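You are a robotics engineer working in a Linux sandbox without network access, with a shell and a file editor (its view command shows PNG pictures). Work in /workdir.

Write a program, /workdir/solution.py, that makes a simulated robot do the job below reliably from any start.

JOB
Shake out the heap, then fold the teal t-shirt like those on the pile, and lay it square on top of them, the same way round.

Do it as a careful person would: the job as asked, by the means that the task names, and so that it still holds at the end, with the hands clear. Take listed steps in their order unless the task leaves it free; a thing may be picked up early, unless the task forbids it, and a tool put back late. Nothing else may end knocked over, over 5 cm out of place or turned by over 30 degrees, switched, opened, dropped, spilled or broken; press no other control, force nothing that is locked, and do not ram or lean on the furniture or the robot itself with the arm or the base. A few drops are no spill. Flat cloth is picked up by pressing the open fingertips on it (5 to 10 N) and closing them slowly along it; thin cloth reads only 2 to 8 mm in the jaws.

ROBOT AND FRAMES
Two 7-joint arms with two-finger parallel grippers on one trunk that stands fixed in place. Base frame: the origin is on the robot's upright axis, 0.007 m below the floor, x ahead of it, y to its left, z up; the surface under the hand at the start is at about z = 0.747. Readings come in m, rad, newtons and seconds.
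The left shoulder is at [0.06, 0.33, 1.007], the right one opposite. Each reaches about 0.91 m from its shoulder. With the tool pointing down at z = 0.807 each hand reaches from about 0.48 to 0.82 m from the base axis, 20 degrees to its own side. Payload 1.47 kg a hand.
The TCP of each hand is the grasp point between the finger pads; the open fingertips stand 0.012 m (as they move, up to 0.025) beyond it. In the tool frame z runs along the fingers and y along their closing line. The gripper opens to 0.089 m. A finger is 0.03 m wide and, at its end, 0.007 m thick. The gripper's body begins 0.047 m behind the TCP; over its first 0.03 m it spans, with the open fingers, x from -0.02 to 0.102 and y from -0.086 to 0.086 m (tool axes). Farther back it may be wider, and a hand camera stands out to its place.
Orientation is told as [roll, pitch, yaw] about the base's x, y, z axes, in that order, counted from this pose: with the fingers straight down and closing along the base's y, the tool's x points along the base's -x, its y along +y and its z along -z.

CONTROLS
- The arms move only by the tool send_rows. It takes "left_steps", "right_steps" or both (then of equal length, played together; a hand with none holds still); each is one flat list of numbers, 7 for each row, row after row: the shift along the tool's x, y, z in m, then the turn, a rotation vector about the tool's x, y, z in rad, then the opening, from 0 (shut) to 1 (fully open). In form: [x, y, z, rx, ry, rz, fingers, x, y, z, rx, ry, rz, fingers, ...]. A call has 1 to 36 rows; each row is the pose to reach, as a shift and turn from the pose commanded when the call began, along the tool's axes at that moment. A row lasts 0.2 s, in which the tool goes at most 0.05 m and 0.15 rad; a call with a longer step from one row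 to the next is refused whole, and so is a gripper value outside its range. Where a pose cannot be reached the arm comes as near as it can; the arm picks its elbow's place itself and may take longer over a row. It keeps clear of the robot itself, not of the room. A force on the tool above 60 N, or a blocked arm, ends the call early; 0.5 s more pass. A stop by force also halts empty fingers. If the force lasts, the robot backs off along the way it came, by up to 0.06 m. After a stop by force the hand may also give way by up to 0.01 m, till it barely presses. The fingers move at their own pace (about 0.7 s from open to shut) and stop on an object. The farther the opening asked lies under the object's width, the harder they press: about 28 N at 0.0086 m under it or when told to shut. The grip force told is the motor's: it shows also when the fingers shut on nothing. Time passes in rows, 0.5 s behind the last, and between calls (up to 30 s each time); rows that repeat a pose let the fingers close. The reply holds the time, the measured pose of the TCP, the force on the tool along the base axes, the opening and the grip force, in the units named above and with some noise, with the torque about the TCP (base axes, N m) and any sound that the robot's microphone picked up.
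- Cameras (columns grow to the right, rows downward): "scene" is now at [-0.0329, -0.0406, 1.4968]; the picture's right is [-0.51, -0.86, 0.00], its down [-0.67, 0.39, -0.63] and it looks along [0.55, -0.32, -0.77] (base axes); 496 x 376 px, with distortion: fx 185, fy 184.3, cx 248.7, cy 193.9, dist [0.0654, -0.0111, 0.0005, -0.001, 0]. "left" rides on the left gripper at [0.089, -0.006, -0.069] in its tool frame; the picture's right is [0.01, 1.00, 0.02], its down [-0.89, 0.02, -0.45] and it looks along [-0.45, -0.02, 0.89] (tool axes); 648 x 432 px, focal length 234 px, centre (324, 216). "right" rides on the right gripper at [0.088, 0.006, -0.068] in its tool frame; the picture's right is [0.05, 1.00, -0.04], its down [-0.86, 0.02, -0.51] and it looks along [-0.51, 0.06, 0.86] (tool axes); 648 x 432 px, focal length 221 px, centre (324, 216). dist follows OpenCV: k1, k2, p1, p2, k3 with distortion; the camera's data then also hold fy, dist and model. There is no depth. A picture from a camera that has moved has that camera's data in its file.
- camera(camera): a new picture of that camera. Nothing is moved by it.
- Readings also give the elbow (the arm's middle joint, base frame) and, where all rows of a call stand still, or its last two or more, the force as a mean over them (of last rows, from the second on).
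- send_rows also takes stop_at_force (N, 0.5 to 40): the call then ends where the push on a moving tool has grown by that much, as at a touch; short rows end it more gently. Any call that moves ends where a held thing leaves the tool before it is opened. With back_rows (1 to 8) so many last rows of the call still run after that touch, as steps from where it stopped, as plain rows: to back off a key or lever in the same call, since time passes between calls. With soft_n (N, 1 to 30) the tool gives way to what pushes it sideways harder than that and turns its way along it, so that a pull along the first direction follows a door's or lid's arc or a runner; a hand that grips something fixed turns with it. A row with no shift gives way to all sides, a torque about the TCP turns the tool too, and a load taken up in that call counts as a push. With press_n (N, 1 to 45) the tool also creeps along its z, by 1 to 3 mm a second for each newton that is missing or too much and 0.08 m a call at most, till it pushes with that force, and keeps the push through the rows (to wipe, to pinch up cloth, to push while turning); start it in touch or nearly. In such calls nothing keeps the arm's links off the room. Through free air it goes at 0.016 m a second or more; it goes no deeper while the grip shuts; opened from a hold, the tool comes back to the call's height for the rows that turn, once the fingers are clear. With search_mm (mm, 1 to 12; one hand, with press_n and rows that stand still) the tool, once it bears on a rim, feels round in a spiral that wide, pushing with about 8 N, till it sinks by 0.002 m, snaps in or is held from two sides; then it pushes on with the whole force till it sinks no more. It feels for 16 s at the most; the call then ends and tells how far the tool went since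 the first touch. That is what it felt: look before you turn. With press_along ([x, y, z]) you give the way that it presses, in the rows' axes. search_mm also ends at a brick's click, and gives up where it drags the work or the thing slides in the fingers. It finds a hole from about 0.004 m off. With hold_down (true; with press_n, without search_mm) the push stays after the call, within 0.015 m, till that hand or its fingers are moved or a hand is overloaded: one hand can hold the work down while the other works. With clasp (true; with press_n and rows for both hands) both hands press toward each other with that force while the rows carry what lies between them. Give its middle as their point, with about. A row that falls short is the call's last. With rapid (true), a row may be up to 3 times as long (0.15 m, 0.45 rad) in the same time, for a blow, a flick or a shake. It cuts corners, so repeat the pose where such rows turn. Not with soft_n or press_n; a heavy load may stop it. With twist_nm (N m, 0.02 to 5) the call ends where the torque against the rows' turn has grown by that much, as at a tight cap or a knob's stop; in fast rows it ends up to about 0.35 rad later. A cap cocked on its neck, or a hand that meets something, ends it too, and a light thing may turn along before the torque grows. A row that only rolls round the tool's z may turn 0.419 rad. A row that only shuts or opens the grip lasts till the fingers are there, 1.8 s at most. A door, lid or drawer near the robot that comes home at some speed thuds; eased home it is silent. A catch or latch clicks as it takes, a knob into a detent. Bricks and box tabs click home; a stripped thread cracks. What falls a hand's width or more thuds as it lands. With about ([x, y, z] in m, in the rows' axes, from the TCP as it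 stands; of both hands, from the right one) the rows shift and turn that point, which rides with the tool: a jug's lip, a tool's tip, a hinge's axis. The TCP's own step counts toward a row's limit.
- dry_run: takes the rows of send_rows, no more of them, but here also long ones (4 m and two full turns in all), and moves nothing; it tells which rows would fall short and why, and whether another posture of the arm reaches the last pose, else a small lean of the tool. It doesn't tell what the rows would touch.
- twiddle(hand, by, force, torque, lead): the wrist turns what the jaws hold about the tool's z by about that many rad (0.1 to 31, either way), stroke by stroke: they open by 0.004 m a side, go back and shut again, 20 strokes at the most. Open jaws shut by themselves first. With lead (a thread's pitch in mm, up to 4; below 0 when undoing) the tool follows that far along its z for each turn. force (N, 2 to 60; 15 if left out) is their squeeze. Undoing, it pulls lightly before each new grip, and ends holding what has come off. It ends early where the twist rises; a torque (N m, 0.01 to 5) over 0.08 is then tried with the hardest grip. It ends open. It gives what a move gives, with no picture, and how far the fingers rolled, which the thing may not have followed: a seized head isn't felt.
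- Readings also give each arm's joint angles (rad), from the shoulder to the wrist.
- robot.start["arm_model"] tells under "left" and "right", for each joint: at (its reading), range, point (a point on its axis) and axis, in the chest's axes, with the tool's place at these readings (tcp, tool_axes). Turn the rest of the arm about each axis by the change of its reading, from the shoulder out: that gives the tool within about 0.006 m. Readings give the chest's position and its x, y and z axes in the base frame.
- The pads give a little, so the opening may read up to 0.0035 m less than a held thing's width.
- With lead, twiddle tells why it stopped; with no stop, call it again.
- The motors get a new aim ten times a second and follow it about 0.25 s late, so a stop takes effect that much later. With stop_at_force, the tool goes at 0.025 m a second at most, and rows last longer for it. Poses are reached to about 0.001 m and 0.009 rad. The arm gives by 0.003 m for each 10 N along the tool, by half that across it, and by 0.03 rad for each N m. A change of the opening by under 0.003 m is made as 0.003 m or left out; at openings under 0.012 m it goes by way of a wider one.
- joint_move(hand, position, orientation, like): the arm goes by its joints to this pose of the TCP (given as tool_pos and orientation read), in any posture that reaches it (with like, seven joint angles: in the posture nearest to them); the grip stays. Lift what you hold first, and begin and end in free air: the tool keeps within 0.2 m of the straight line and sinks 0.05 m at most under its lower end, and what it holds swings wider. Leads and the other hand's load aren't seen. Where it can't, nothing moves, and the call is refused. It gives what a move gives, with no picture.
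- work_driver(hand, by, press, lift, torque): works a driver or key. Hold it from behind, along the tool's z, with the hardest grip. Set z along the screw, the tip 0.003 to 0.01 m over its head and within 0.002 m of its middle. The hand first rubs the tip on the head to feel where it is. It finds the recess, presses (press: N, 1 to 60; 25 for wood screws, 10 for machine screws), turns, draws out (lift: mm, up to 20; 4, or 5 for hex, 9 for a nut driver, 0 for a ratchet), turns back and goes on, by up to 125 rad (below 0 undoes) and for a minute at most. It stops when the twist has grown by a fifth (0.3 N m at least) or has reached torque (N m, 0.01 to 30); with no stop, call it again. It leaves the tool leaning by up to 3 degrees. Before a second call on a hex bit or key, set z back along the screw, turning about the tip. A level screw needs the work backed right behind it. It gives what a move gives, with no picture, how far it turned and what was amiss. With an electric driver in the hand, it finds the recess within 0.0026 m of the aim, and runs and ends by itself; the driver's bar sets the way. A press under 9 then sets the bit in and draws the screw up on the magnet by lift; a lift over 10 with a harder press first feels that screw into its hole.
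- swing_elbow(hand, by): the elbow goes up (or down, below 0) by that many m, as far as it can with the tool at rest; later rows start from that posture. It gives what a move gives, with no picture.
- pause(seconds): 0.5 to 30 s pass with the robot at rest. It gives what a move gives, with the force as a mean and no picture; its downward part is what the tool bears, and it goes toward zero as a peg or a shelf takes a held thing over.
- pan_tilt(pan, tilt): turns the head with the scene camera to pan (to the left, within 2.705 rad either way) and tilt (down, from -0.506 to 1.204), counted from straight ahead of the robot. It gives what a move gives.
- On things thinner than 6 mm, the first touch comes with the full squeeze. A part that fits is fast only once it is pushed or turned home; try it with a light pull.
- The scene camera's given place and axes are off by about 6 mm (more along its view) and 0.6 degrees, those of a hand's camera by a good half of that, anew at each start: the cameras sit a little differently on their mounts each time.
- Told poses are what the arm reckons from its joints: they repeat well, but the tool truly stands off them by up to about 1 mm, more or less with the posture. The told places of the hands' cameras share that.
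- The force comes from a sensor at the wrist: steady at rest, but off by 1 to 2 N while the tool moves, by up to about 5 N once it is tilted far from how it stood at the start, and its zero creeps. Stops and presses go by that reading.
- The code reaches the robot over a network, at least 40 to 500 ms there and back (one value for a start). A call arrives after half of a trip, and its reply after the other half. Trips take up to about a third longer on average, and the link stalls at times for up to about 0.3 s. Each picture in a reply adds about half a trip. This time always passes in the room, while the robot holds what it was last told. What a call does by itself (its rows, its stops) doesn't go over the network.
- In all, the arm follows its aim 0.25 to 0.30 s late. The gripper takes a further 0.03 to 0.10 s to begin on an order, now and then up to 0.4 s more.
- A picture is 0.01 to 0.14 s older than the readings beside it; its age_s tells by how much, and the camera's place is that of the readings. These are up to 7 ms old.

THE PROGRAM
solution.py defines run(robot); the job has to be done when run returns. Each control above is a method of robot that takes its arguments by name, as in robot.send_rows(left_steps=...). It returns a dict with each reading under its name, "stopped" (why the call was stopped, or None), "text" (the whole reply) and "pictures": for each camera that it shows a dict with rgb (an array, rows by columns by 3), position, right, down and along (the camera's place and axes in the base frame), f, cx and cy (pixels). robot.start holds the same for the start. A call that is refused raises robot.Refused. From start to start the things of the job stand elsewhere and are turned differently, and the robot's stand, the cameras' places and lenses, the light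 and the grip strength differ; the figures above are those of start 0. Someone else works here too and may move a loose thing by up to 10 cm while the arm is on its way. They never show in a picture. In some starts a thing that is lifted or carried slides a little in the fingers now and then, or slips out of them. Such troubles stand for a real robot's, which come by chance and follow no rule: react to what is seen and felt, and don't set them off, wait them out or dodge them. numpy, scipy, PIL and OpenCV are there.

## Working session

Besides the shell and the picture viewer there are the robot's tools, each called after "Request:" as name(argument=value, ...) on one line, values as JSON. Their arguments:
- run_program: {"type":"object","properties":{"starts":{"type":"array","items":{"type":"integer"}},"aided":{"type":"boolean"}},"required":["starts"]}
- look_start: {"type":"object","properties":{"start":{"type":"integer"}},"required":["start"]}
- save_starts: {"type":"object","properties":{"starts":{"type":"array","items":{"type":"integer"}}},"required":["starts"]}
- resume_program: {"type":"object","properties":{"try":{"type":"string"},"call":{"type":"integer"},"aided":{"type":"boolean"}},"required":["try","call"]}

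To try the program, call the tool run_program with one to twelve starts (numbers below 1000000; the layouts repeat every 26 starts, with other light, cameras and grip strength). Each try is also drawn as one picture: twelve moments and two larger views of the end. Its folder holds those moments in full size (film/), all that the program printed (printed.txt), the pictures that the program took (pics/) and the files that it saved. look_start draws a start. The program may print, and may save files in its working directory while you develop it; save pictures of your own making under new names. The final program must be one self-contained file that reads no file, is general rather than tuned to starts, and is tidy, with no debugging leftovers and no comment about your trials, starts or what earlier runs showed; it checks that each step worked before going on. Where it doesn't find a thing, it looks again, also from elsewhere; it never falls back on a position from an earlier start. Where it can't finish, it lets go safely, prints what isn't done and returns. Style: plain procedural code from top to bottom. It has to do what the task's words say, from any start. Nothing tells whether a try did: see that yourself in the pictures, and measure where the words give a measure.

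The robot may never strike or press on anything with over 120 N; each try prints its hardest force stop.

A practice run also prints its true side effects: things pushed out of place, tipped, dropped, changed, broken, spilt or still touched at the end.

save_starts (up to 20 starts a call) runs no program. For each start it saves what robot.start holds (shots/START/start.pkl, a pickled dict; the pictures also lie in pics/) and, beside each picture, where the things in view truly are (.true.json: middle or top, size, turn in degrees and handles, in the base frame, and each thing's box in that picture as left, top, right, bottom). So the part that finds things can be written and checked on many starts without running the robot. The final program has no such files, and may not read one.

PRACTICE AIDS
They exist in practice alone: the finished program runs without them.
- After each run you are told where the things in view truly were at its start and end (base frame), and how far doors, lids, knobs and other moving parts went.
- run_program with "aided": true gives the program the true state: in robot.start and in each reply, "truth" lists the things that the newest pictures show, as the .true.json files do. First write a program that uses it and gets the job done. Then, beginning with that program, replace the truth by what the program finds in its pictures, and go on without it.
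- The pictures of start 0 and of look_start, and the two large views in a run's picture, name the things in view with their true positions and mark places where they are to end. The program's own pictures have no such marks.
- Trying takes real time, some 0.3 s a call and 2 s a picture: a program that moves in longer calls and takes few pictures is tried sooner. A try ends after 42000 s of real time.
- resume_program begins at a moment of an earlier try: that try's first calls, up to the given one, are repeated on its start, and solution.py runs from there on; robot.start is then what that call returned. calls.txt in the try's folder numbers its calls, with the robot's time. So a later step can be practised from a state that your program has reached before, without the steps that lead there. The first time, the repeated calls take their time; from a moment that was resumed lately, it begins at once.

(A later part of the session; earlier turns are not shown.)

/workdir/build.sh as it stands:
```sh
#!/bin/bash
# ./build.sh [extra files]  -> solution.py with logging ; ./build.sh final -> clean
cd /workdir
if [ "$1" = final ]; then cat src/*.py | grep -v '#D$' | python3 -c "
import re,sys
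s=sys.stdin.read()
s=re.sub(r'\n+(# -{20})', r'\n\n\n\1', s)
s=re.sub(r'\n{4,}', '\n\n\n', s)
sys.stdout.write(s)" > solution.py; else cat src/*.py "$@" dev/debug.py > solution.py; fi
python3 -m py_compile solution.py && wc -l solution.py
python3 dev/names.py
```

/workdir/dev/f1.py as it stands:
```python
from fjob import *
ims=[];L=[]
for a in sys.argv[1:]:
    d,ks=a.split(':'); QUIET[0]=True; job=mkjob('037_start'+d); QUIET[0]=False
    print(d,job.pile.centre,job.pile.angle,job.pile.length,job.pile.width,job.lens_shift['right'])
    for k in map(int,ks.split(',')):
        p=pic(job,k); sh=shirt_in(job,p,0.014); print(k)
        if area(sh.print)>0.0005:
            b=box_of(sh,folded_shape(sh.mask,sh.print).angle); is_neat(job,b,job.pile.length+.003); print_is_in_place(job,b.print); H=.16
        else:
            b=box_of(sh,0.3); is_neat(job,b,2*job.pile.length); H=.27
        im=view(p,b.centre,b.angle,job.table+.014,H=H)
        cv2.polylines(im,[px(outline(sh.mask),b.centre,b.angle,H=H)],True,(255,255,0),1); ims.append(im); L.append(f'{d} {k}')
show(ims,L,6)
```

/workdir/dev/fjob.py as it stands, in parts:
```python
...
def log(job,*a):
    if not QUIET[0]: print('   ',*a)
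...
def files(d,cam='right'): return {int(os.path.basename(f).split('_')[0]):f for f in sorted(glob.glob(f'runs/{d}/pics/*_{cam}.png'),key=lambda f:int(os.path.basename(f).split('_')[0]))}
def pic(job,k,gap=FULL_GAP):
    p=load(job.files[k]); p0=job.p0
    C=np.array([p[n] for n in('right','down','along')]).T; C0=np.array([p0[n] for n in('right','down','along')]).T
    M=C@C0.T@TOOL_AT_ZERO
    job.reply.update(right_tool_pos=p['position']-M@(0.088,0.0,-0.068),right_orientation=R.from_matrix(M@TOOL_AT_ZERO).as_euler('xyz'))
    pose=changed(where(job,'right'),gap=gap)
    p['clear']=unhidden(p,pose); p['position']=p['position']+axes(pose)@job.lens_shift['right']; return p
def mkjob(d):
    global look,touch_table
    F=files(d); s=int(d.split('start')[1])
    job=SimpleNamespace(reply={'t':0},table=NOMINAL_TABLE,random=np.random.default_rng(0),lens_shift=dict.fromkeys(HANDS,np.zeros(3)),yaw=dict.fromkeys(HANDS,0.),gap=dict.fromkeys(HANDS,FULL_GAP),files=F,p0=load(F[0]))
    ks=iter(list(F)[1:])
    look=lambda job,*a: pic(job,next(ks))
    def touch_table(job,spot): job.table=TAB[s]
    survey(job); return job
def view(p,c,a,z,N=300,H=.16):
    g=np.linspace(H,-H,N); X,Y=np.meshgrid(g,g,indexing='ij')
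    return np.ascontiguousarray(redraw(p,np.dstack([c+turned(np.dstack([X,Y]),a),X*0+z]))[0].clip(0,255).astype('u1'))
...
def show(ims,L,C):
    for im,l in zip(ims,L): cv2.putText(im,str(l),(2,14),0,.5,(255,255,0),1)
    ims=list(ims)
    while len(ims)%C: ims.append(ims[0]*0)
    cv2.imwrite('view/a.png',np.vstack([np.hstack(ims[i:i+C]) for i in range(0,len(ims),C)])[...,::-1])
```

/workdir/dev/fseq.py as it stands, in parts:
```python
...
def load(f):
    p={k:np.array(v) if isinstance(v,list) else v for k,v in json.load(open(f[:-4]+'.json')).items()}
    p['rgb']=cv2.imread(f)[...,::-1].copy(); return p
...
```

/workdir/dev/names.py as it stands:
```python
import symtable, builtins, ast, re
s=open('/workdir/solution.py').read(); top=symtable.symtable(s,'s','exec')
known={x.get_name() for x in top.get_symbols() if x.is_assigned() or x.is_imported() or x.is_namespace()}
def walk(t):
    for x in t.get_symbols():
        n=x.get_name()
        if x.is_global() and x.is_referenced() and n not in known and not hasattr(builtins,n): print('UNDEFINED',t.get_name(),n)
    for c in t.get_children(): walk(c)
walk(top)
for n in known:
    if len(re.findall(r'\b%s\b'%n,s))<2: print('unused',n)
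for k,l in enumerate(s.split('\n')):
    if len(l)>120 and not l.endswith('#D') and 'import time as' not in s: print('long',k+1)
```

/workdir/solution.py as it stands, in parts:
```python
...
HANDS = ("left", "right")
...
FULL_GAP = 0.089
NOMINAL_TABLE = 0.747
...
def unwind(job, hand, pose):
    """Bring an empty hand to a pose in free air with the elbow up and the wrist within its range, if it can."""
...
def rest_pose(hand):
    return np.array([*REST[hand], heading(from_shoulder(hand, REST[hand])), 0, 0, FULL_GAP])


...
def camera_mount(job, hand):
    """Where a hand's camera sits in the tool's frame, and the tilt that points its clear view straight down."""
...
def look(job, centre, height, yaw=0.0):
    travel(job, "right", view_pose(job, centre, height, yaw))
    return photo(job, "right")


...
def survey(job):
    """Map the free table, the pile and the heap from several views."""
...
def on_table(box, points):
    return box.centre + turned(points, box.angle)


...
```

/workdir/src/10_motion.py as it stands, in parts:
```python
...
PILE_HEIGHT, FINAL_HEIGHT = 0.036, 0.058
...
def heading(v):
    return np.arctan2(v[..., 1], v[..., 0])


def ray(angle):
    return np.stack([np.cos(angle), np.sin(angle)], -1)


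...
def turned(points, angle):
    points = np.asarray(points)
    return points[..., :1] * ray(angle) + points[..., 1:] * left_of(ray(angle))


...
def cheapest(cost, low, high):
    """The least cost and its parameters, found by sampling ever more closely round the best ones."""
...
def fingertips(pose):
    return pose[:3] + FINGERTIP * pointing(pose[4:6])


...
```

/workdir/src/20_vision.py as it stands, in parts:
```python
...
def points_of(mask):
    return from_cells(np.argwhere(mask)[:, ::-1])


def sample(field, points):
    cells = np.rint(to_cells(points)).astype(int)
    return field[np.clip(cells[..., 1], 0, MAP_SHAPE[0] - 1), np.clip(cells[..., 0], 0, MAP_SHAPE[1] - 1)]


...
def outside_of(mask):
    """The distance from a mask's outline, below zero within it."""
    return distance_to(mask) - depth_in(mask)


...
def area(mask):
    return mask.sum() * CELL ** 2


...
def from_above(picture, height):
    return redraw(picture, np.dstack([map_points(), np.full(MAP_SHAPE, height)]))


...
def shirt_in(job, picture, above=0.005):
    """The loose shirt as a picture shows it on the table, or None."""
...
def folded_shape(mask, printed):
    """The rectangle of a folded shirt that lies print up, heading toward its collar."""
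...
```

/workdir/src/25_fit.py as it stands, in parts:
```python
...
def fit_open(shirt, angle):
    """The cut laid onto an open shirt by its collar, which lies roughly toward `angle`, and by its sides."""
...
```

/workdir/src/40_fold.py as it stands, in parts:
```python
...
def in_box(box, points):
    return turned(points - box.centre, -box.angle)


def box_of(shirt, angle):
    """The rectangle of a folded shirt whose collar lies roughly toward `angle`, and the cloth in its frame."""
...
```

```bash
cd /workdir && cat > dev/v_collar.py <<'EOF'
def run(robot):
    job = SimpleNamespace(robot=robot, reply=robot.start, table=NOMINAL_TABLE, random=np.random.default_rng(0),
                          lens_shift=dict.fromkeys(HANDS, np.zeros(3)), yaw=dict.fromkeys(HANDS, 0.0),
                          gap=dict.fromkeys(HANDS, FULL_GAP))
    job.mount = camera_mount(job, "right")
    for hand in HANDS:
        unwind(job, hand, rest_pose(hand))
    survey(job)
    for h in (0.45, 0.34, 0.28):
        look(job, on_table(job.pile, (0.07 * (h < 0.4), 0)), h)
    for h in (0.45, 0.34, 0.28):
        look(job, job.shirt_at, h - 0.02)
    raise RuntimeError("dev stop")
EOF
./build.sh dev/v_collar.py && cat >> solution.py <<'EOF'
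_run2 = run
def run(robot):
    _run2(robot)
    raise RuntimeError("measuring run only")
EOF
```

```text
1587 solution.py
```

Request:
run_program(starts=[267,261,263,266], aided=true)

```text
start 267: the program crashed; ended at 65 s after 39 calls; force stops 0; side effects: none; picture: runs/038_start267/film.png
truly, at the start (base frame, m): teal t-shirt middle [0.478, -0.383, 0.782], its own corners (two of the hem, then the upper outer ends) [[0.477, -0.428, 0.75], [0.487, -0.395, 0.75], [0.573, -0.35, 0.749], [0.435, -0.462, 0.749]], the middle of its top edge [0.482, -0.342, 0.75], 18% lying open; folded teal t-shirt middle [0.432, -0.035, 0.778]; folded teal t-shirt middle [0.44, -0.033, 0.758]; white basket middle [0.759, -0.076, 0.778], turned -70.0 degrees
truly, at the end (base frame, m): teal t-shirt middle [0.478, -0.383, 0.782], its own corners (two of the hem, then the upper outer ends) [[0.477, -0.428, 0.75], [0.487, -0.395, 0.75], [0.573, -0.35, 0.749], [0.435, -0.462, 0.749]], the middle of its top edge [0.482, -0.342, 0.75], 18% lying open; folded teal t-shirt middle [0.432, -0.035, 0.778]; folded teal t-shirt middle [0.44, -0.033, 0.758]
n
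    raise RuntimeError("dev stop")
RuntimeError: dev stop

Traceback (most recent call last):
  File "solution.py", line 1591, in run
    raise RuntimeError("measuring run only")
RuntimeError: measuring run only

start 261: the program crashed; ended at 86 s after 42 calls; force stops 0; side effects: none; picture: runs/038_start261/film.png
truly, at the start (base frame, m): teal t-shirt middle [0.458, -0.329, 0.783], its own corners (two of the hem, then the upper outer ends) [[0.451, -0.254, 0.749], [0.445, -0.296, 0.749], [0.455, -0.374, 0.749], [0.514, -0.23, 0.749]], the middle of its top edge [0.512, -0.347, 0.749], 20% lying open; folded teal t-shirt middle [0.511, 0.082, 0.778]; folded teal t-shirt middle [0.509, 0.09, 0.758]; white basket middle [0.793, 0.06, 0.778], turned -106.0 degrees; yellow towel middle [0.634, -0.761, 0.774], its own corners [[0.601, -0.643, 0.786], [0.612, -0.709, 0.753], [0.576, -0.832, 0.776], [0.746, -0.753, 0.786]], 22% lying open
truly, at the end (base frame, m): teal t-shirt middle [0.458, -0.329, 0.783], its own corners (two of the hem, then the upper outer ends) [[0.451, -0.254, 0.749], [0.445, -0.296, 0.749], [0.455, -0.374, 0.749], [0.514, -0.23, 0.749]], the middle of its top edge [0.512, -0.347, 0.749], 20% lying open; folded teal t-shirt middle [0.511, 0.082, 0.778]
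n
    raise RuntimeError("dev stop")
RuntimeError: dev stop

Traceback (most recent call last):
  File "solution.py", line 1591, in run
    raise RuntimeError("measuring run only")
RuntimeError: measuring run only

start 263: the program crashed; ended at 64 s after 39 calls; force stops 0; side effects: none; picture: runs/038_start263/film.png
truly, at the start (base frame, m): teal t-shirt middle [0.587, -0.277, 0.763], its own corners (two of the hem, then the upper outer ends) [[0.635, -0.3, 0.734], [0.605, -0.3, 0.744], [0.662, -0.2, 0.734], [0.564, -0.356, 0.734]], the middle of its top edge [0.558, -0.182, 0.742], 19% lying open; folded teal t-shirt middle [0.562, -0.043, 0.763]; folded teal t-shirt middle [0.564, -0.035, 0.743]
truly, at the end (base frame, m): teal t-shirt middle [0.587, -0.277, 0.763], its own corners (two of the hem, then the upper outer ends) [[0.635, -0.3, 0.734], [0.605, -0.3, 0.744], [0.662, -0.2, 0.734], [0.564, -0.356, 0.734]], the middle of its top edge [0.558, -0.182, 0.742], 19% lying open; folded teal t-shirt middle [0.562, -0.043, 0.763]; folded teal t-shirt middle [0.564, -0.035, 0.743]
n
    raise RuntimeError("dev stop")
RuntimeError: dev stop

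Traceback (most recent call last):
  File "solution.py", line 1591, in run
    raise RuntimeError("measuring run only")
RuntimeError: measuring run only

start 266: the program crashed; ended at 71 s after 41 calls; force stops 0; side effects: none; picture: runs/038_start266/film.png
truly, at the start (base frame, m): teal t-shirt middle [0.467, -0.402, 0.775], its own corners (two of the hem, then the upper outer ends) [[0.447, -0.47, 0.748], [0.498, -0.446, 0.749], [0.586, -0.387, 0.749], [0.399, -0.471, 0.748]], the middle of its top edge [0.494, -0.358, 0.748], 22% lying open; folded teal t-shirt middle [0.496, -0.008, 0.777]; folded teal t-shirt middle [0.501, -0.001, 0.757]
truly, at the end (base frame, m): teal t-shirt middle [0.467, -0.402, 0.775], its own corners (two of the hem, then the upper outer ends) [[0.447, -0.47, 0.748], [0.498, -0.446, 0.749], [0.586, -0.387, 0.749], [0.399, -0.471, 0.748]], the middle of its top edge [0.494, -0.358, 0.748], 22% lying open; folded teal t-shirt middle [0.496, -0.008, 0.777]; folded teal t-shirt middle [0.501, -0.001, 0.757]
n
    raise RuntimeError("dev stop")
RuntimeError: dev stop

Traceback (most recent call last):
  File "solution.py", line 1591, in run
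    raise RuntimeError("measuring run only")
RuntimeError: measuring run only
```

```bash
cd /workdir && cat > dev/f5.py <<'EOF'
from fjob import *
import gzip, copy
def score(colours,box,blur=0.6,c=0.03):
    light = cv2.GaussianBlur(np.log(colours[..., 1] + 5), (0, 0), blur)
    bow = ray(np.linspace(-1.2, 1.2, 40))
    def con(plans):
        seam = plans[:, None, 2:4] * ((1, 0) - bow)
        bows = [plans[:, None, :2] + turned(seam - step * bow, plans[:, 4:]) for step in (-0.005, 0, 0.005)]
        inside, on, outside = sample(light, on_table(box, bows))
        return on - np.minimum(inside, outside)
    s,p=cheapest(lambda P: np.clip(con(P)/c,-1,1).mean(1), (0.015, -0.02, 0.04, 0.036, -0.25), (0.08, 0.02, 0.065, 0.062, 0.25))
    return s,np.median(con(p[None]))
ims=[];L=[]
for d in sorted(glob.glob('runs/038*')):
    P=[pickle.load(gzip.open(f)) for f in sorted(glob.glob(d+'/ph*.pkl'))[-6:]]
    for i,q in enumerate(P):
        job=SimpleNamespace(**q['job']); p=q['picture']; b=copy.copy(job.pile)
        col=from_above(p,job.table+PILE_HEIGHT)[0]
        if i>=3: b.centre=job.shirt_at
        r=[]
        for a in (0,1.57,-1.57,3.14):
            c=copy.copy(b); c.angle+=a; r.append(score(col,c))
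        print(d,i,round(p['position'][2]-job.table,2),round(fingertips(np.array([*q['reply']['right_tool_pos'],0,0,0]))[2]-job.table,2),np.array(r).T[0],r[0][1].round(3))
        ims.append(view(p,b.centre,b.angle,job.table+PILE_HEIGHT));L.append(d[14:])
show(ims,L,6)
EOF
python3 dev/f5.py
```

```text
runs/038_start261 0 0.45 0.33 [-1.    -0.336 -0.321 -0.148] -0.068
runs/038_start261 1 0.34 0.22 [-1.    -0.388 -0.289 -0.213] -0.071
runs/038_start261 2 0.28 0.16 [-1.    -0.265 -0.303 -0.145] -0.069
runs/038_start261 3 0.43 0.31 [-0.346 -0.417 -0.351 -0.359] -0.034
runs/038_start261 4 0.32 0.2 [-0.422 -0.448 -0.402 -0.239] -0.035
runs/038_start261 5 0.26 0.14 [-0.52  -0.536 -0.4   -0.252] -0.053
runs/038_start263 0 0.45 0.33 [-1.    -0.3   -0.438 -0.197] -0.064
runs/038_start263 1 0.34 0.22 [-1.    -0.328 -0.165 -0.256] -0.058
runs/038_start263 2 0.28 0.16 [-1.    -0.221 -0.34  -0.284] -0.063
runs/038_start263 3 0.43 0.31 [-0.327 -0.483 -0.583 -0.326] -0.018
runs/038_start263 4 0.32 0.2 [-0.393 -0.474 -0.544 -0.53 ] -0.041
runs/038_start263 5 0.26 0.14 [-0.412 -0.479 -0.352 -0.541] -0.037
runs/038_start266 0 0.44 0.34 [-1.    -0.368 -0.258 -0.211] -0.064
runs/038_start266 1 0.33 0.23 [-1.    -0.326 -0.402 -0.233] -0.062
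runs/038_start266 2 0.27 0.17 [-1.    -0.245 -0.249 -0.212] -0.083
runs/038_start266 3 0.42 0.32 [-0.435 -0.212 -0.308 -0.133] -0.024
runs/038_start266 4 0.31 0.21 [-0.39  -0.352 -0.297 -0.263] -0.029
runs/038_start266 5 0.25 0.15 [-0.321 -0.367 -0.381 -0.28 ] -0.023
runs/038_start267 0 0.46 0.33 [-1.    -0.388 -0.302 -0.16 ] -0.063
runs/038_start267 1 0.35 0.22 [-1.    -0.248 -0.174 -0.146] -0.069
runs/038_start267 2 0.29 0.16 [-1.    -0.284 -0.27  -0.163] -0.074
runs/038_start267 3 0.44 0.31 [-0.402 -0.334 -0.508 -0.441] -0.018
runs/038_start267 4 0.33 0.2 [-0.381 -0.211 -0.454 -0.449] -0.018
runs/038_start267 5 0.27 0.14 [-0.427 -0.347 -0.422 -0.57 ] -0.019
```

View /workdir/view/a.png

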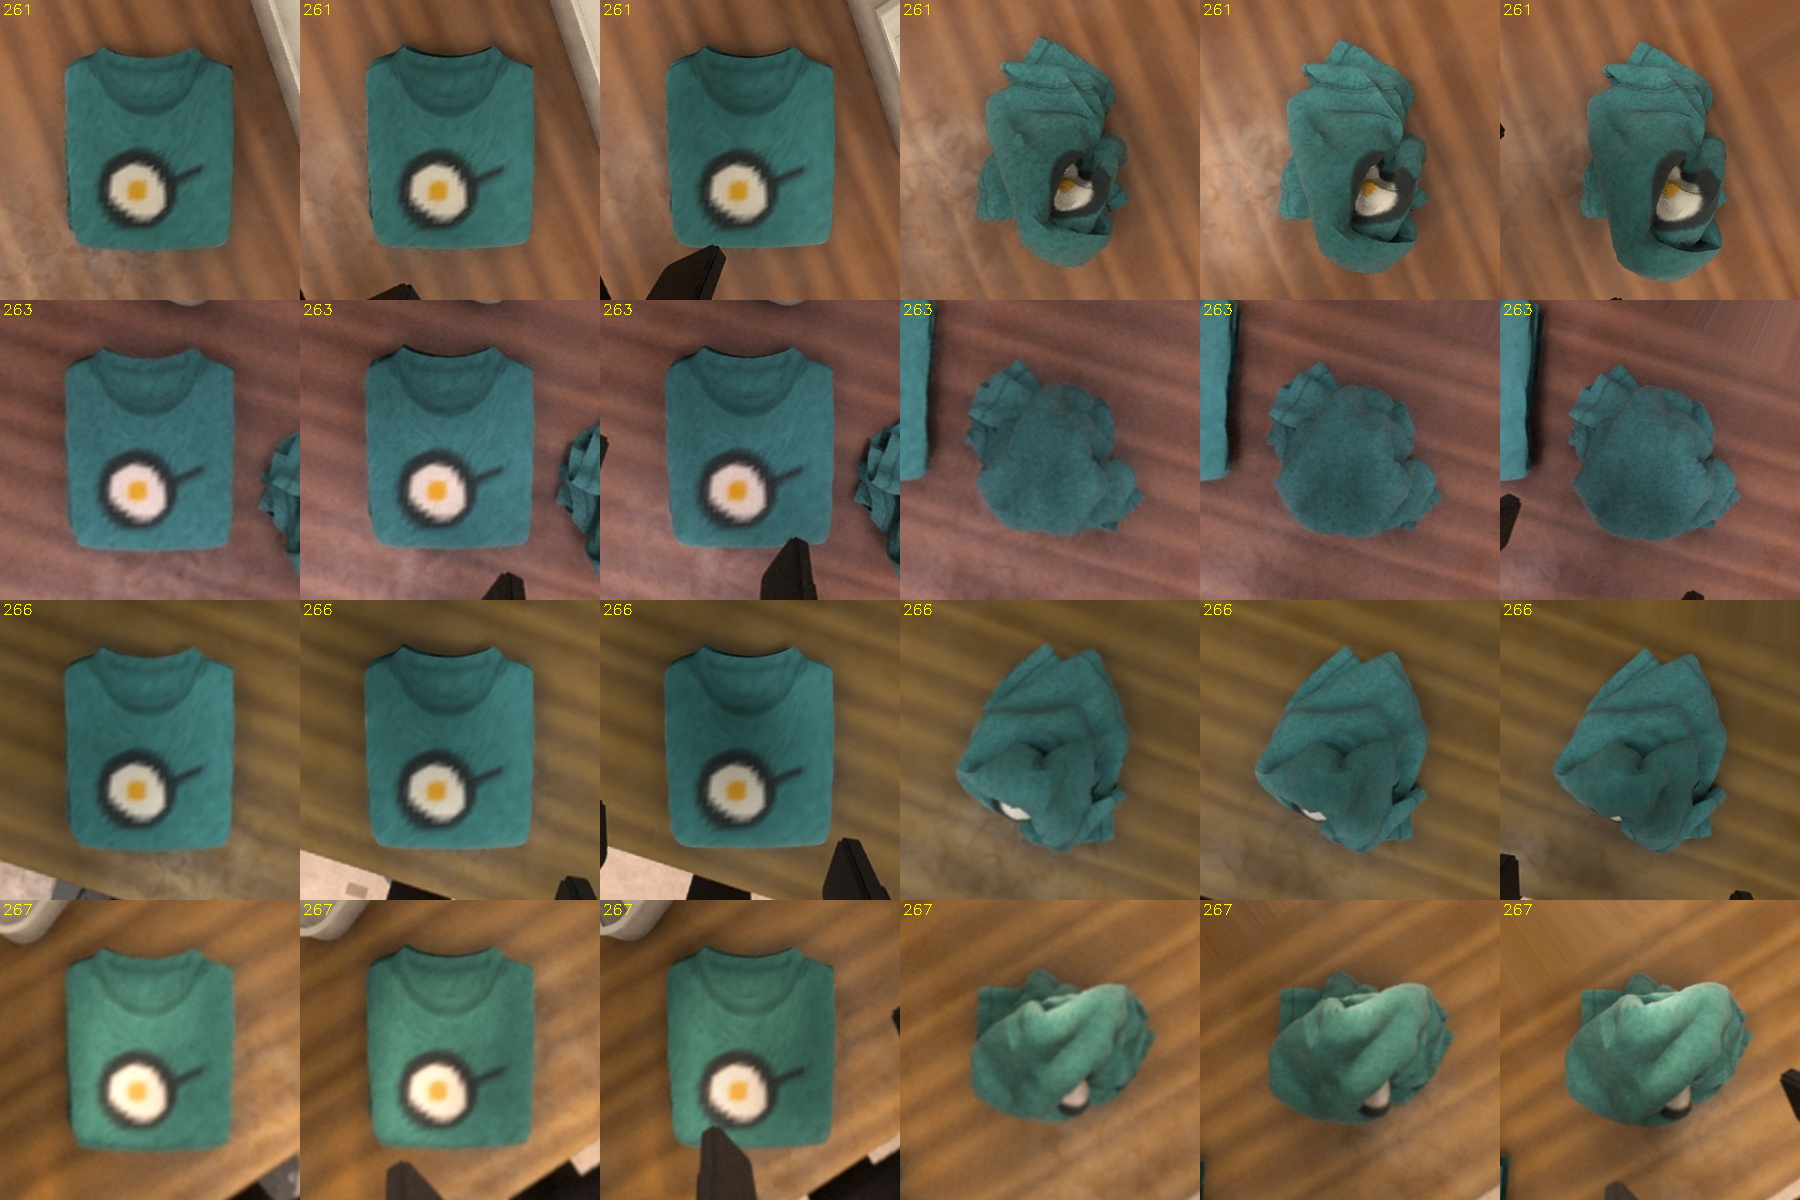

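```bash
cd /workdir && cat > dev/f6.py <<'EOF'
from fjob import *
import gzip, copy
D=[]
for d in sorted(glob.glob('runs/02[6-9]*')+glob.glob('runs/03[0-6]*')):
    for l in open(d+'/log.txt'):
        if ' photo ' in l: k=int(l.split(' photo ')[1].split()[0])
        if 'ONPILE?' in l:
            q=pickle.load(gzip.open(f'{d}/ph{k:03d}.pkl')); j=q['job']
            D.append((f'{d[14:]} {k}',q['picture'],SimpleNamespace(centre=j['pile'].centre,angle=j['pile'].angle),j['table']))
for s,ks in {25:[216],260:[200,509],261:[195],262:[487],263:[498],265:[426],266:[212],267:[206,557,802,946],268:[177],269:[457],270:[225]}.items():
    job=mkjob(f'037_start{s}')
    for k in ks: D.append((f'{s} {k}',pic(job,k),SimpleNamespace(centre=job.pile.centre,angle=job.pile.angle),job.table))
pickle.dump(D,open('/tmp/onpile.pkl','wb')); print(len(D))
EOF
python3 dev/f6.py; cat > dev/f7.py <<'EOF'
from fjob import *
D=pickle.load(open('/tmp/onpile.pkl','rb'))
def score(colours,box,blur=0.6,c=0.03,w=0.5,st=.005):
    light = cv2.GaussianBlur(np.log(colours[..., 1] + 5), (0, 0), blur)
    bow = ray(np.linspace(-1.2, 1.2, 40))
    def con(plans):
        seam = plans[:, None, 2:4] * ((1, 0) - bow)
        bows = [plans[:, None, :2] + turned(seam - step * bow, plans[:, 4:]) for step in (-st, 0, st)]
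        inside, on, outside = sample(light, on_table(box, bows))
        return on - (inside+outside)/2 + w*abs(inside-outside)
    return cheapest(lambda P: np.clip(con(P)/c,-1,1).mean(1), (0.015, -0.02, 0.04, 0.036, -0.25), (0.08, 0.02, 0.065, 0.062, 0.25))[0]
R_=[]
for n,p,b,t in D:
    col=from_above(p,t+FINAL_HEIGHT)[0]
    R_.append((-score(col,b),-score(col,b,w=.25),-score(col,b,w=.25,c=.02,st=.004),n,view(p,on_table(b,(0.02,0)),b.angle,t+FINAL_HEIGHT,240,.125)))
R_.sort(key=lambda r:r[0]); print(np.array([r[:3] for r in R_[32:]]).min(0))
show([r[4] for r in R_[:32]],['%s: %.2f %.2f %.2f'%(r[3],*r[:3]) for r in R_],8)
EOF
python3 dev/f7.py
```

```text
69
[0.958 0.982 0.985]
```

View /workdir/view/a.png

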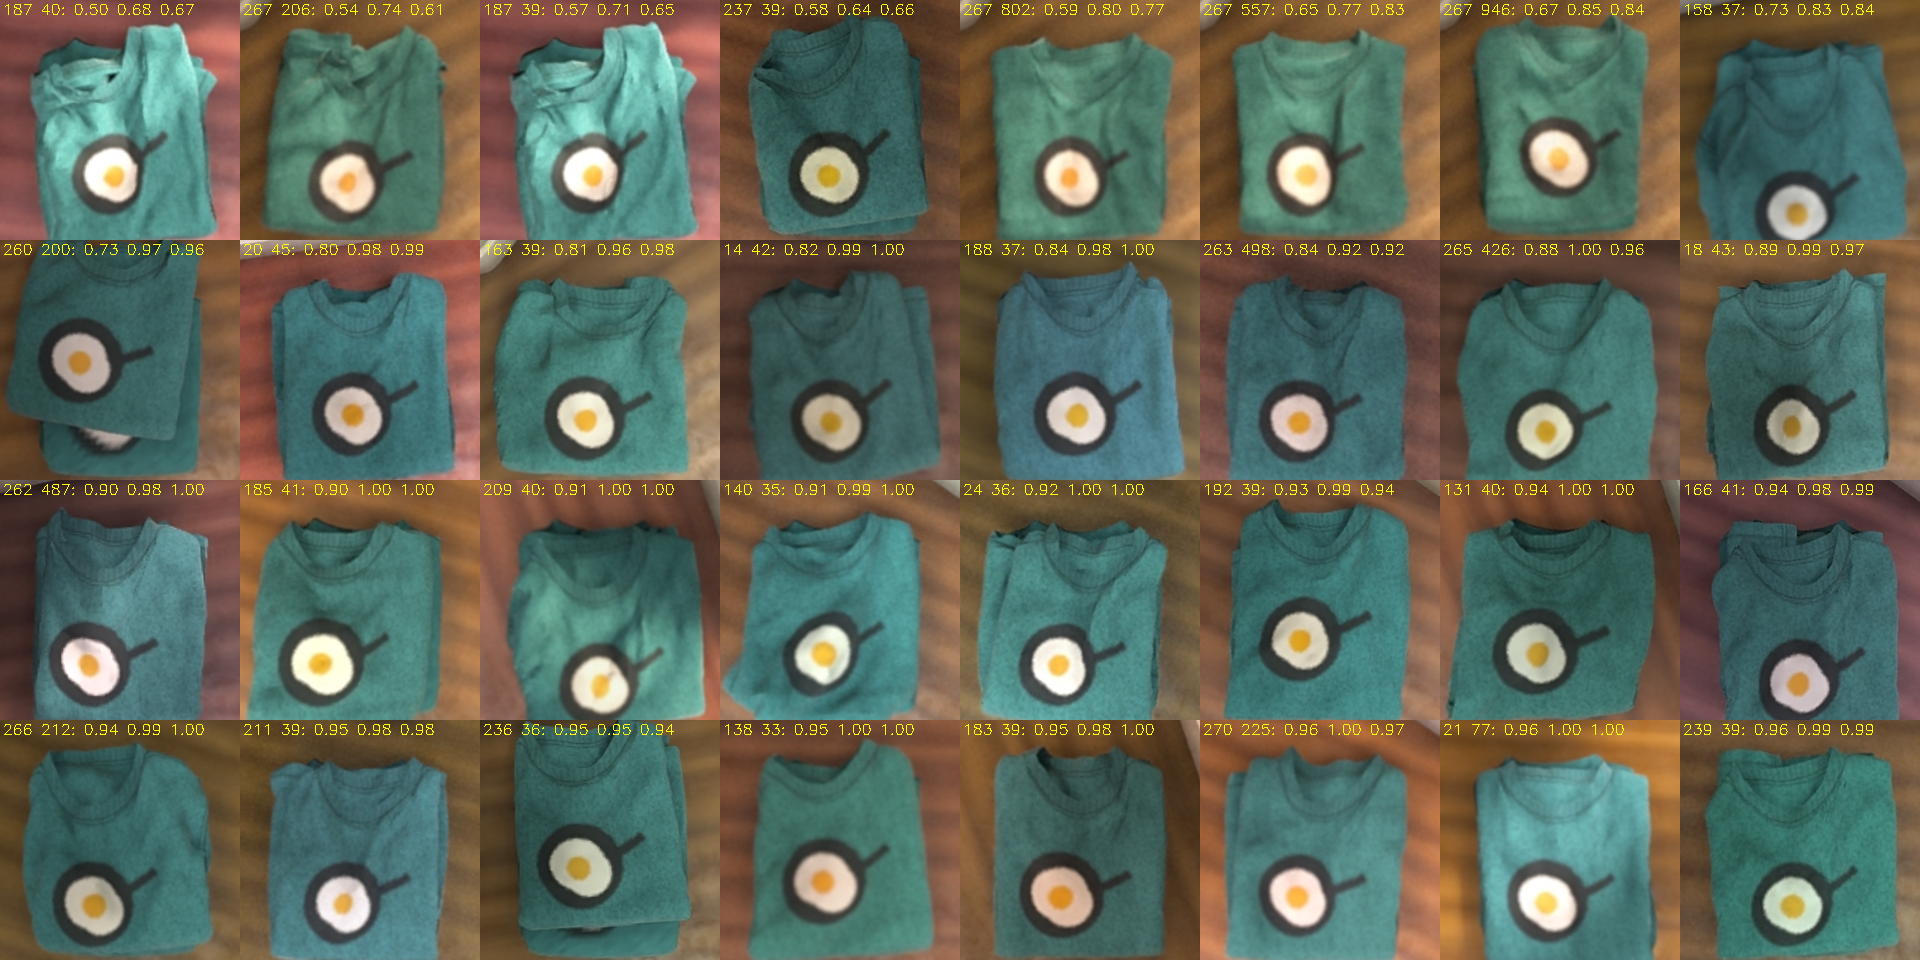

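```bash
cd /workdir && ls runs/037_start260/pics | grep png | sed -n 30,48p | tr '\n' ' '; cat > dev/f8.py <<'EOF'
from fjob import *
job=mkjob('037_start260'); ims=[];L=[]
for c in('left','scene','right'):
  for k,f in files('037_start260',c).items():
    if 179<k<200 or 490<k<509:
        p=load(f); ims.append(cv2.resize(p['rgb'],(450,300)));L.append(f'{k} {c}')
show(ims,L,4); cv2.imwrite('view/b.png',cv2.imread('view/a.png'))
EOF
python3 dev/f8.py; python3 dev/f1.py 263:191,199,350,358,365,429,436 267:368,376,876,883,890 | grep -v PRINT | paste - - | cut -c1-80; python3 -c "
import cv2,numpy as np
cv2.imwrite('view/a.png',np.vstack([cv2.imread('view/b.png'),cv2.imread('view/a.png')]))"
```

```text
137_right.png 145_right.png 150_left.png 151_right.png 153_right.png 160_right.png 169_right.png 179_right.png 184_left.png 185_right.png 187_scene.png 190_left.png 200_right.png 212_right.png 221_right.png 230_right.png 239_right.png 246_scene.png 252_right.png 263 [ 0.559 -0.042] 0.4833399889519545 0.21353678420610323 0.17769618429037648 [
    NEAT? [0.08  0.331 0.706 0.527] 0.4243534607530296 0.17474017509723633	199
    NEAT? [0.573 0.046 1.086 0.591] 0.40749561301478954 0.18073882852895962	350
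    NEAT? [0.732 0.232 0.312 0.325] 0.4020667337531897 0.17682915550790007	358
    NEAT? [0.989 0.358 0.373 0.722] 0.39327183783105485 0.18921837409828363	365
    NEAT? [1.046 0.405 0.434 0.705] 0.39134737249457424 0.1902105701038354	429
    NEAT? [0.412 0.001 0.35  0.331] 0.4129884925006413 0.1817253975472694	436
    NEAT? [0.656 0.68  0.359 0.836] 0.4046683552863516 0.1959845773849997	267 [ 
368	    NEAT? [0.427 0.449 1.744 0.563] 0.4059122511595081 0.18799630616505147
376	    NEAT? [0.881 1.073 1.836 0.934] 0.39065566920823974 0.20110283240383475
876	    NEAT? [0.178 0.395 0.512 0.738] 0.41428507953864796 0.17028008864813515
883	    NEAT? [0.737 0.376 0.783 0.668] 0.39549371318382476 0.17068700805902637
890	    NEAT? [0.881 0.21  0.841 0.794] 0.39062366682726585 0.17416944114122312
```

View /workdir/view/a.png

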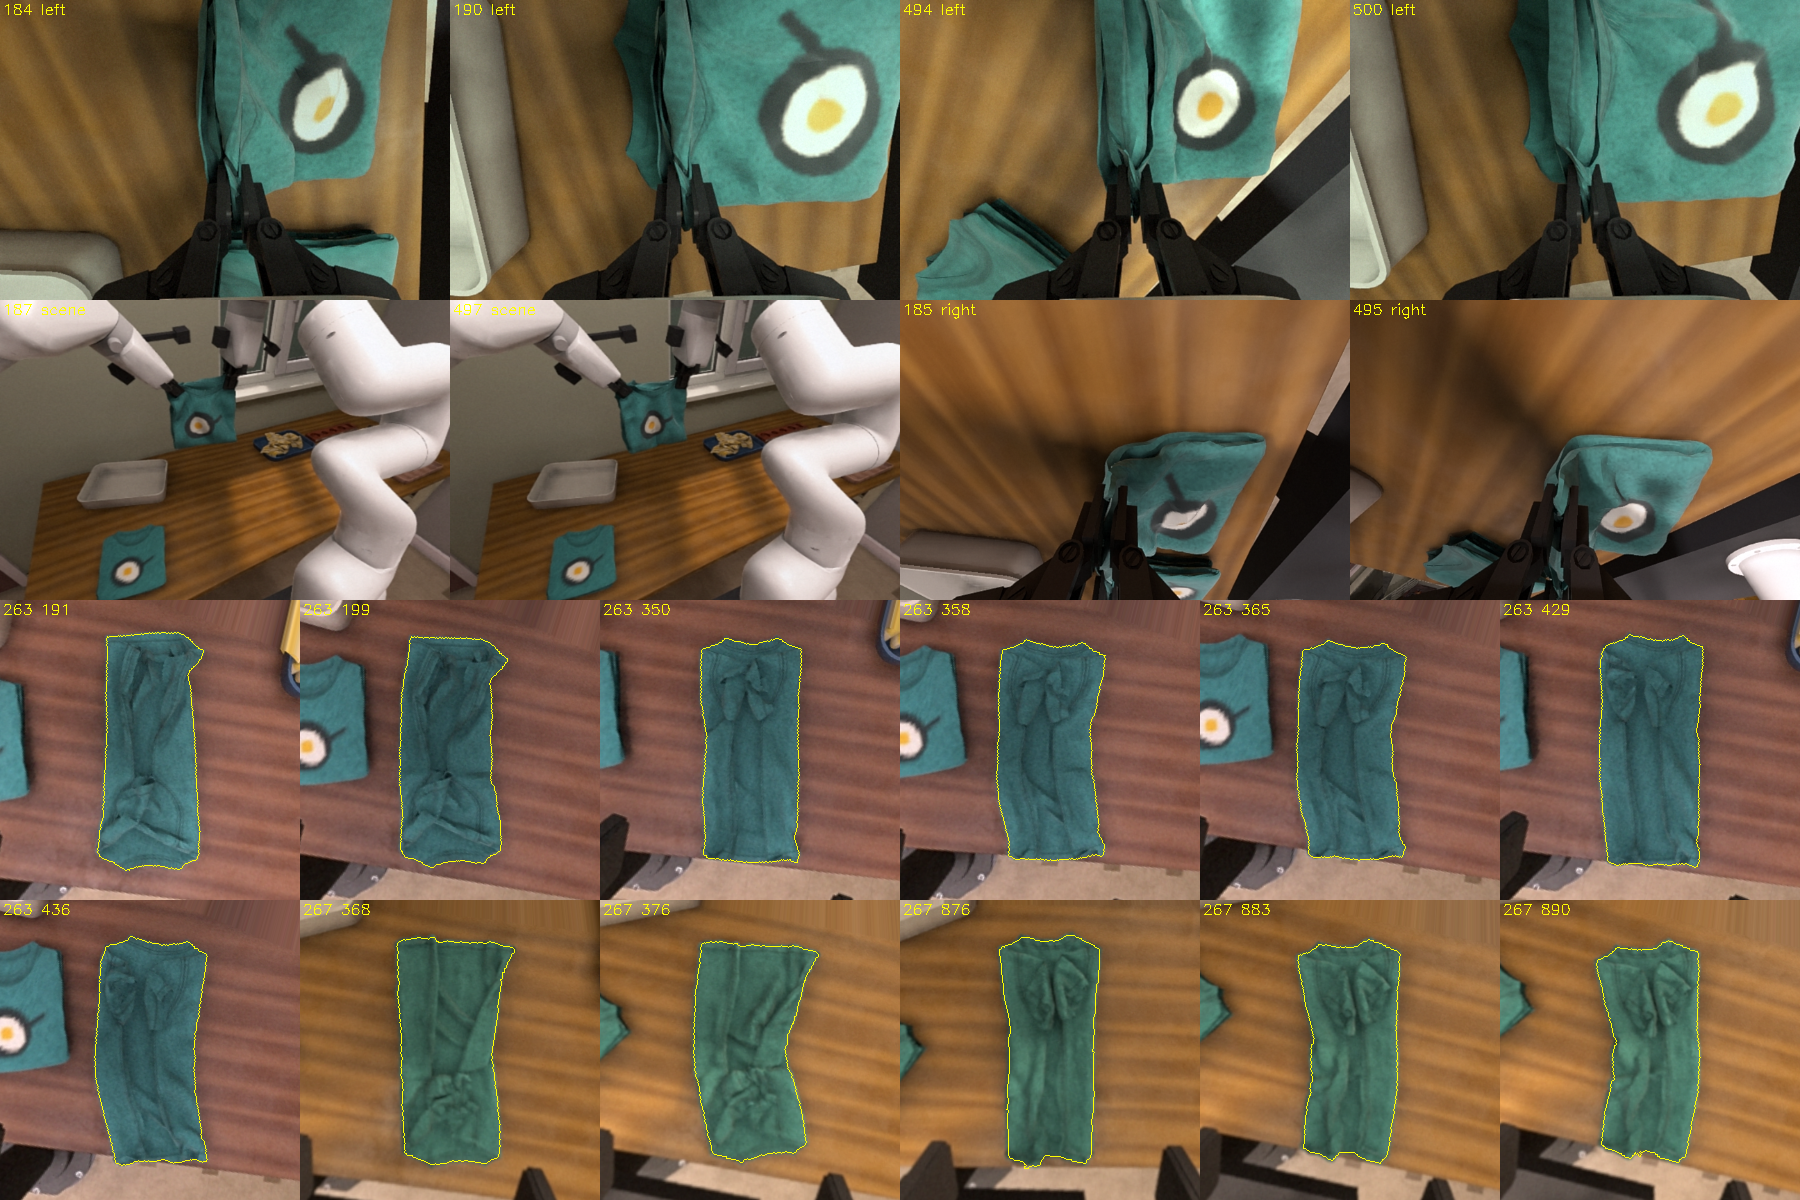

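```bash
cd /workdir && cat > dev/f9.py <<'EOF'
from fjob import *
import gzip, copy
def ld(d,k):
    P=pickle.load(gzip.open(f'{d}/ph{k:03d}.pkl')); job=SimpleNamespace(**P['job']); job.reply={'t':0}
    free=job.free&~job.pile.mask; job.room=-outside_of(free)
    T=[t for t in P['truth'] if t['name']=='teal t-shirt']
    return job,P['picture'],T and T[0]
rows=[]
for d in sorted(glob.glob('runs/03[0-6]*')):
    ko=ks=None; st=0
    for l in open(d+'/log.txt'):
        if ' photo ' in l: k=int(l.split(' photo ')[1].split()[0])
        if 'OPEN?' in l: ko=k; st=1
        if st==1 and ' AIM' in l: ks=k; st=2
        if st==2 and 'PRINT?' in l:
            st=0
            job,p,T=ld(d,ko); sh=shirt_in(job,p)
            if not T: continue
            fit=fit_open(sh,heading(np.array(T['neck'][:2])-sh.centre))
            n0=in_box(fit,np.array(T['neck'][:2]))[1]
            job,p,T=ld(d,ks); sh=shirt_in(job,p,.01); b=box_of(sh,fit.angle)
            n1=in_box(fit,np.array(T['neck'][:2]))[1]
            c=in_box(fit,points_of(sh.mask)); e=np.percentile(c[abs(c[:,0]-.15)<.02,1],(99,1)); e2=np.percentile(c[abs(c[:,0]-.05)<.02,1],(99,1))
            job,p,T=ld(d,k); sh=shirt_in(job,p,.014)
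            if area(sh.print)<.0005: continue
            b=box_of(sh,folded_shape(sh.mask,sh.print).angle)
            r=np.array([n0,n1,*e,*e2,n1-e.mean(),in_box(b,np.array(T['neck'][:2]))[1],(b.print.mean(0)-in_box(job.pile,job.pile.print_at))[1]])*1000
            print(d[5:],'%5.2f'%fit.angle,r.round()); rows.append(r)
print('neck/fit, neck after, edges@.15, edges@.05, neck in strip, neck in packet, print');print(np.median(rows,0),np.std(rows,0))
EOF
python3 dev/f9.py
```

```text
033_start182  0.11 [  0.   3.  93. -84.  91. -77.  -2.   4.   7.]
033_start183  0.10 [ -6.  10. 101. -80.  95. -79.  -1.   1.   3.]
033_start185  0.43 [ -1.  10. 102. -75.  93. -79.  -4.  14.  11.]
033_start187  0.35 [  6.   4.  89. -86.  86. -82.   3.   7.  -1.]
033_start188  0.03 [ -3.   9.  97. -81.  96. -79.   2.  -7.   1.]
033_start191 -3.02 [ -1.  15. 108. -76.  95. -80.  -1. -11.   1.]
033_start192  0.06 [ -3. -10.  91. -83.  91. -76. -14.   5.   9.]
033_start193  0.29 [-13.  -7.  96. -79.  92. -78. -15.  15.   7.]
034_start208 -3.04 [ -4.  17.  97. -73.  89. -74.   5. -10.  -6.]
034_start209  0.13 [ -8.  13. 111. -73. 101. -80.  -6.  12.  -2.]
034_start210  0.10 [ -1.   7.  95. -81.  94. -73.   0.  -8.   2.]
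034_start211 -2.72 [  0.  -2.  82. -79.  81. -75.  -3.  -7.  -0.]
034_start215 -0.02 [  4.  26. 108. -71.  98. -69.   7. -10.   3.]
034_start217 -3.08 [ -5.  -2.  82. -67.  81. -74. -10.   3.   3.]
034_start218 -2.89 [ -7.  19. 116. -62.  98. -74.  -8.  15.  -5.]
034_start220  0.12 [  0.  -6.  80. -95.  87. -84.   2.  -8.   4.]
035_start234  0.09 [ -3.  27. 112. -69. 102. -74.   6.  -7.  -4.]
035_start236 -2.92 [ -1.  -3.  87. -75.  87. -78.  -9.  19.   9.]
035_start237 -2.75 [ -3.   9.  93. -65.  81. -74.  -5.  20.  -2.]
035_start239  0.33 [ -6.  19. 118. -69. 105. -81.  -5.   9.   2.]
035_start241 -3.05 [ -4.  12.  88. -68.  83. -73.   2.  -4.  -1.]
035_start242 -2.83 [ -1.  11.  90. -77.  80. -82.   4.  -0.   0.]
035_start243 -3.07 [ -2.   1.  99. -80.  91. -77.  -8.  13.   2.]
035_start246 -2.93 [  2.  12.  94. -71.  92. -76.  -0.   2.   9.]
neck/fit, neck after, edges@.15, edges@.05, neck in strip, neck in packet, print
[ -2.294   9.643  95.913 -75.7    91.487 -76.748  -1.176   2.404   2.083] [ 3.91   9.732 10.608  7.517  6.874  3.505  5.95   9.812  4.488]
```

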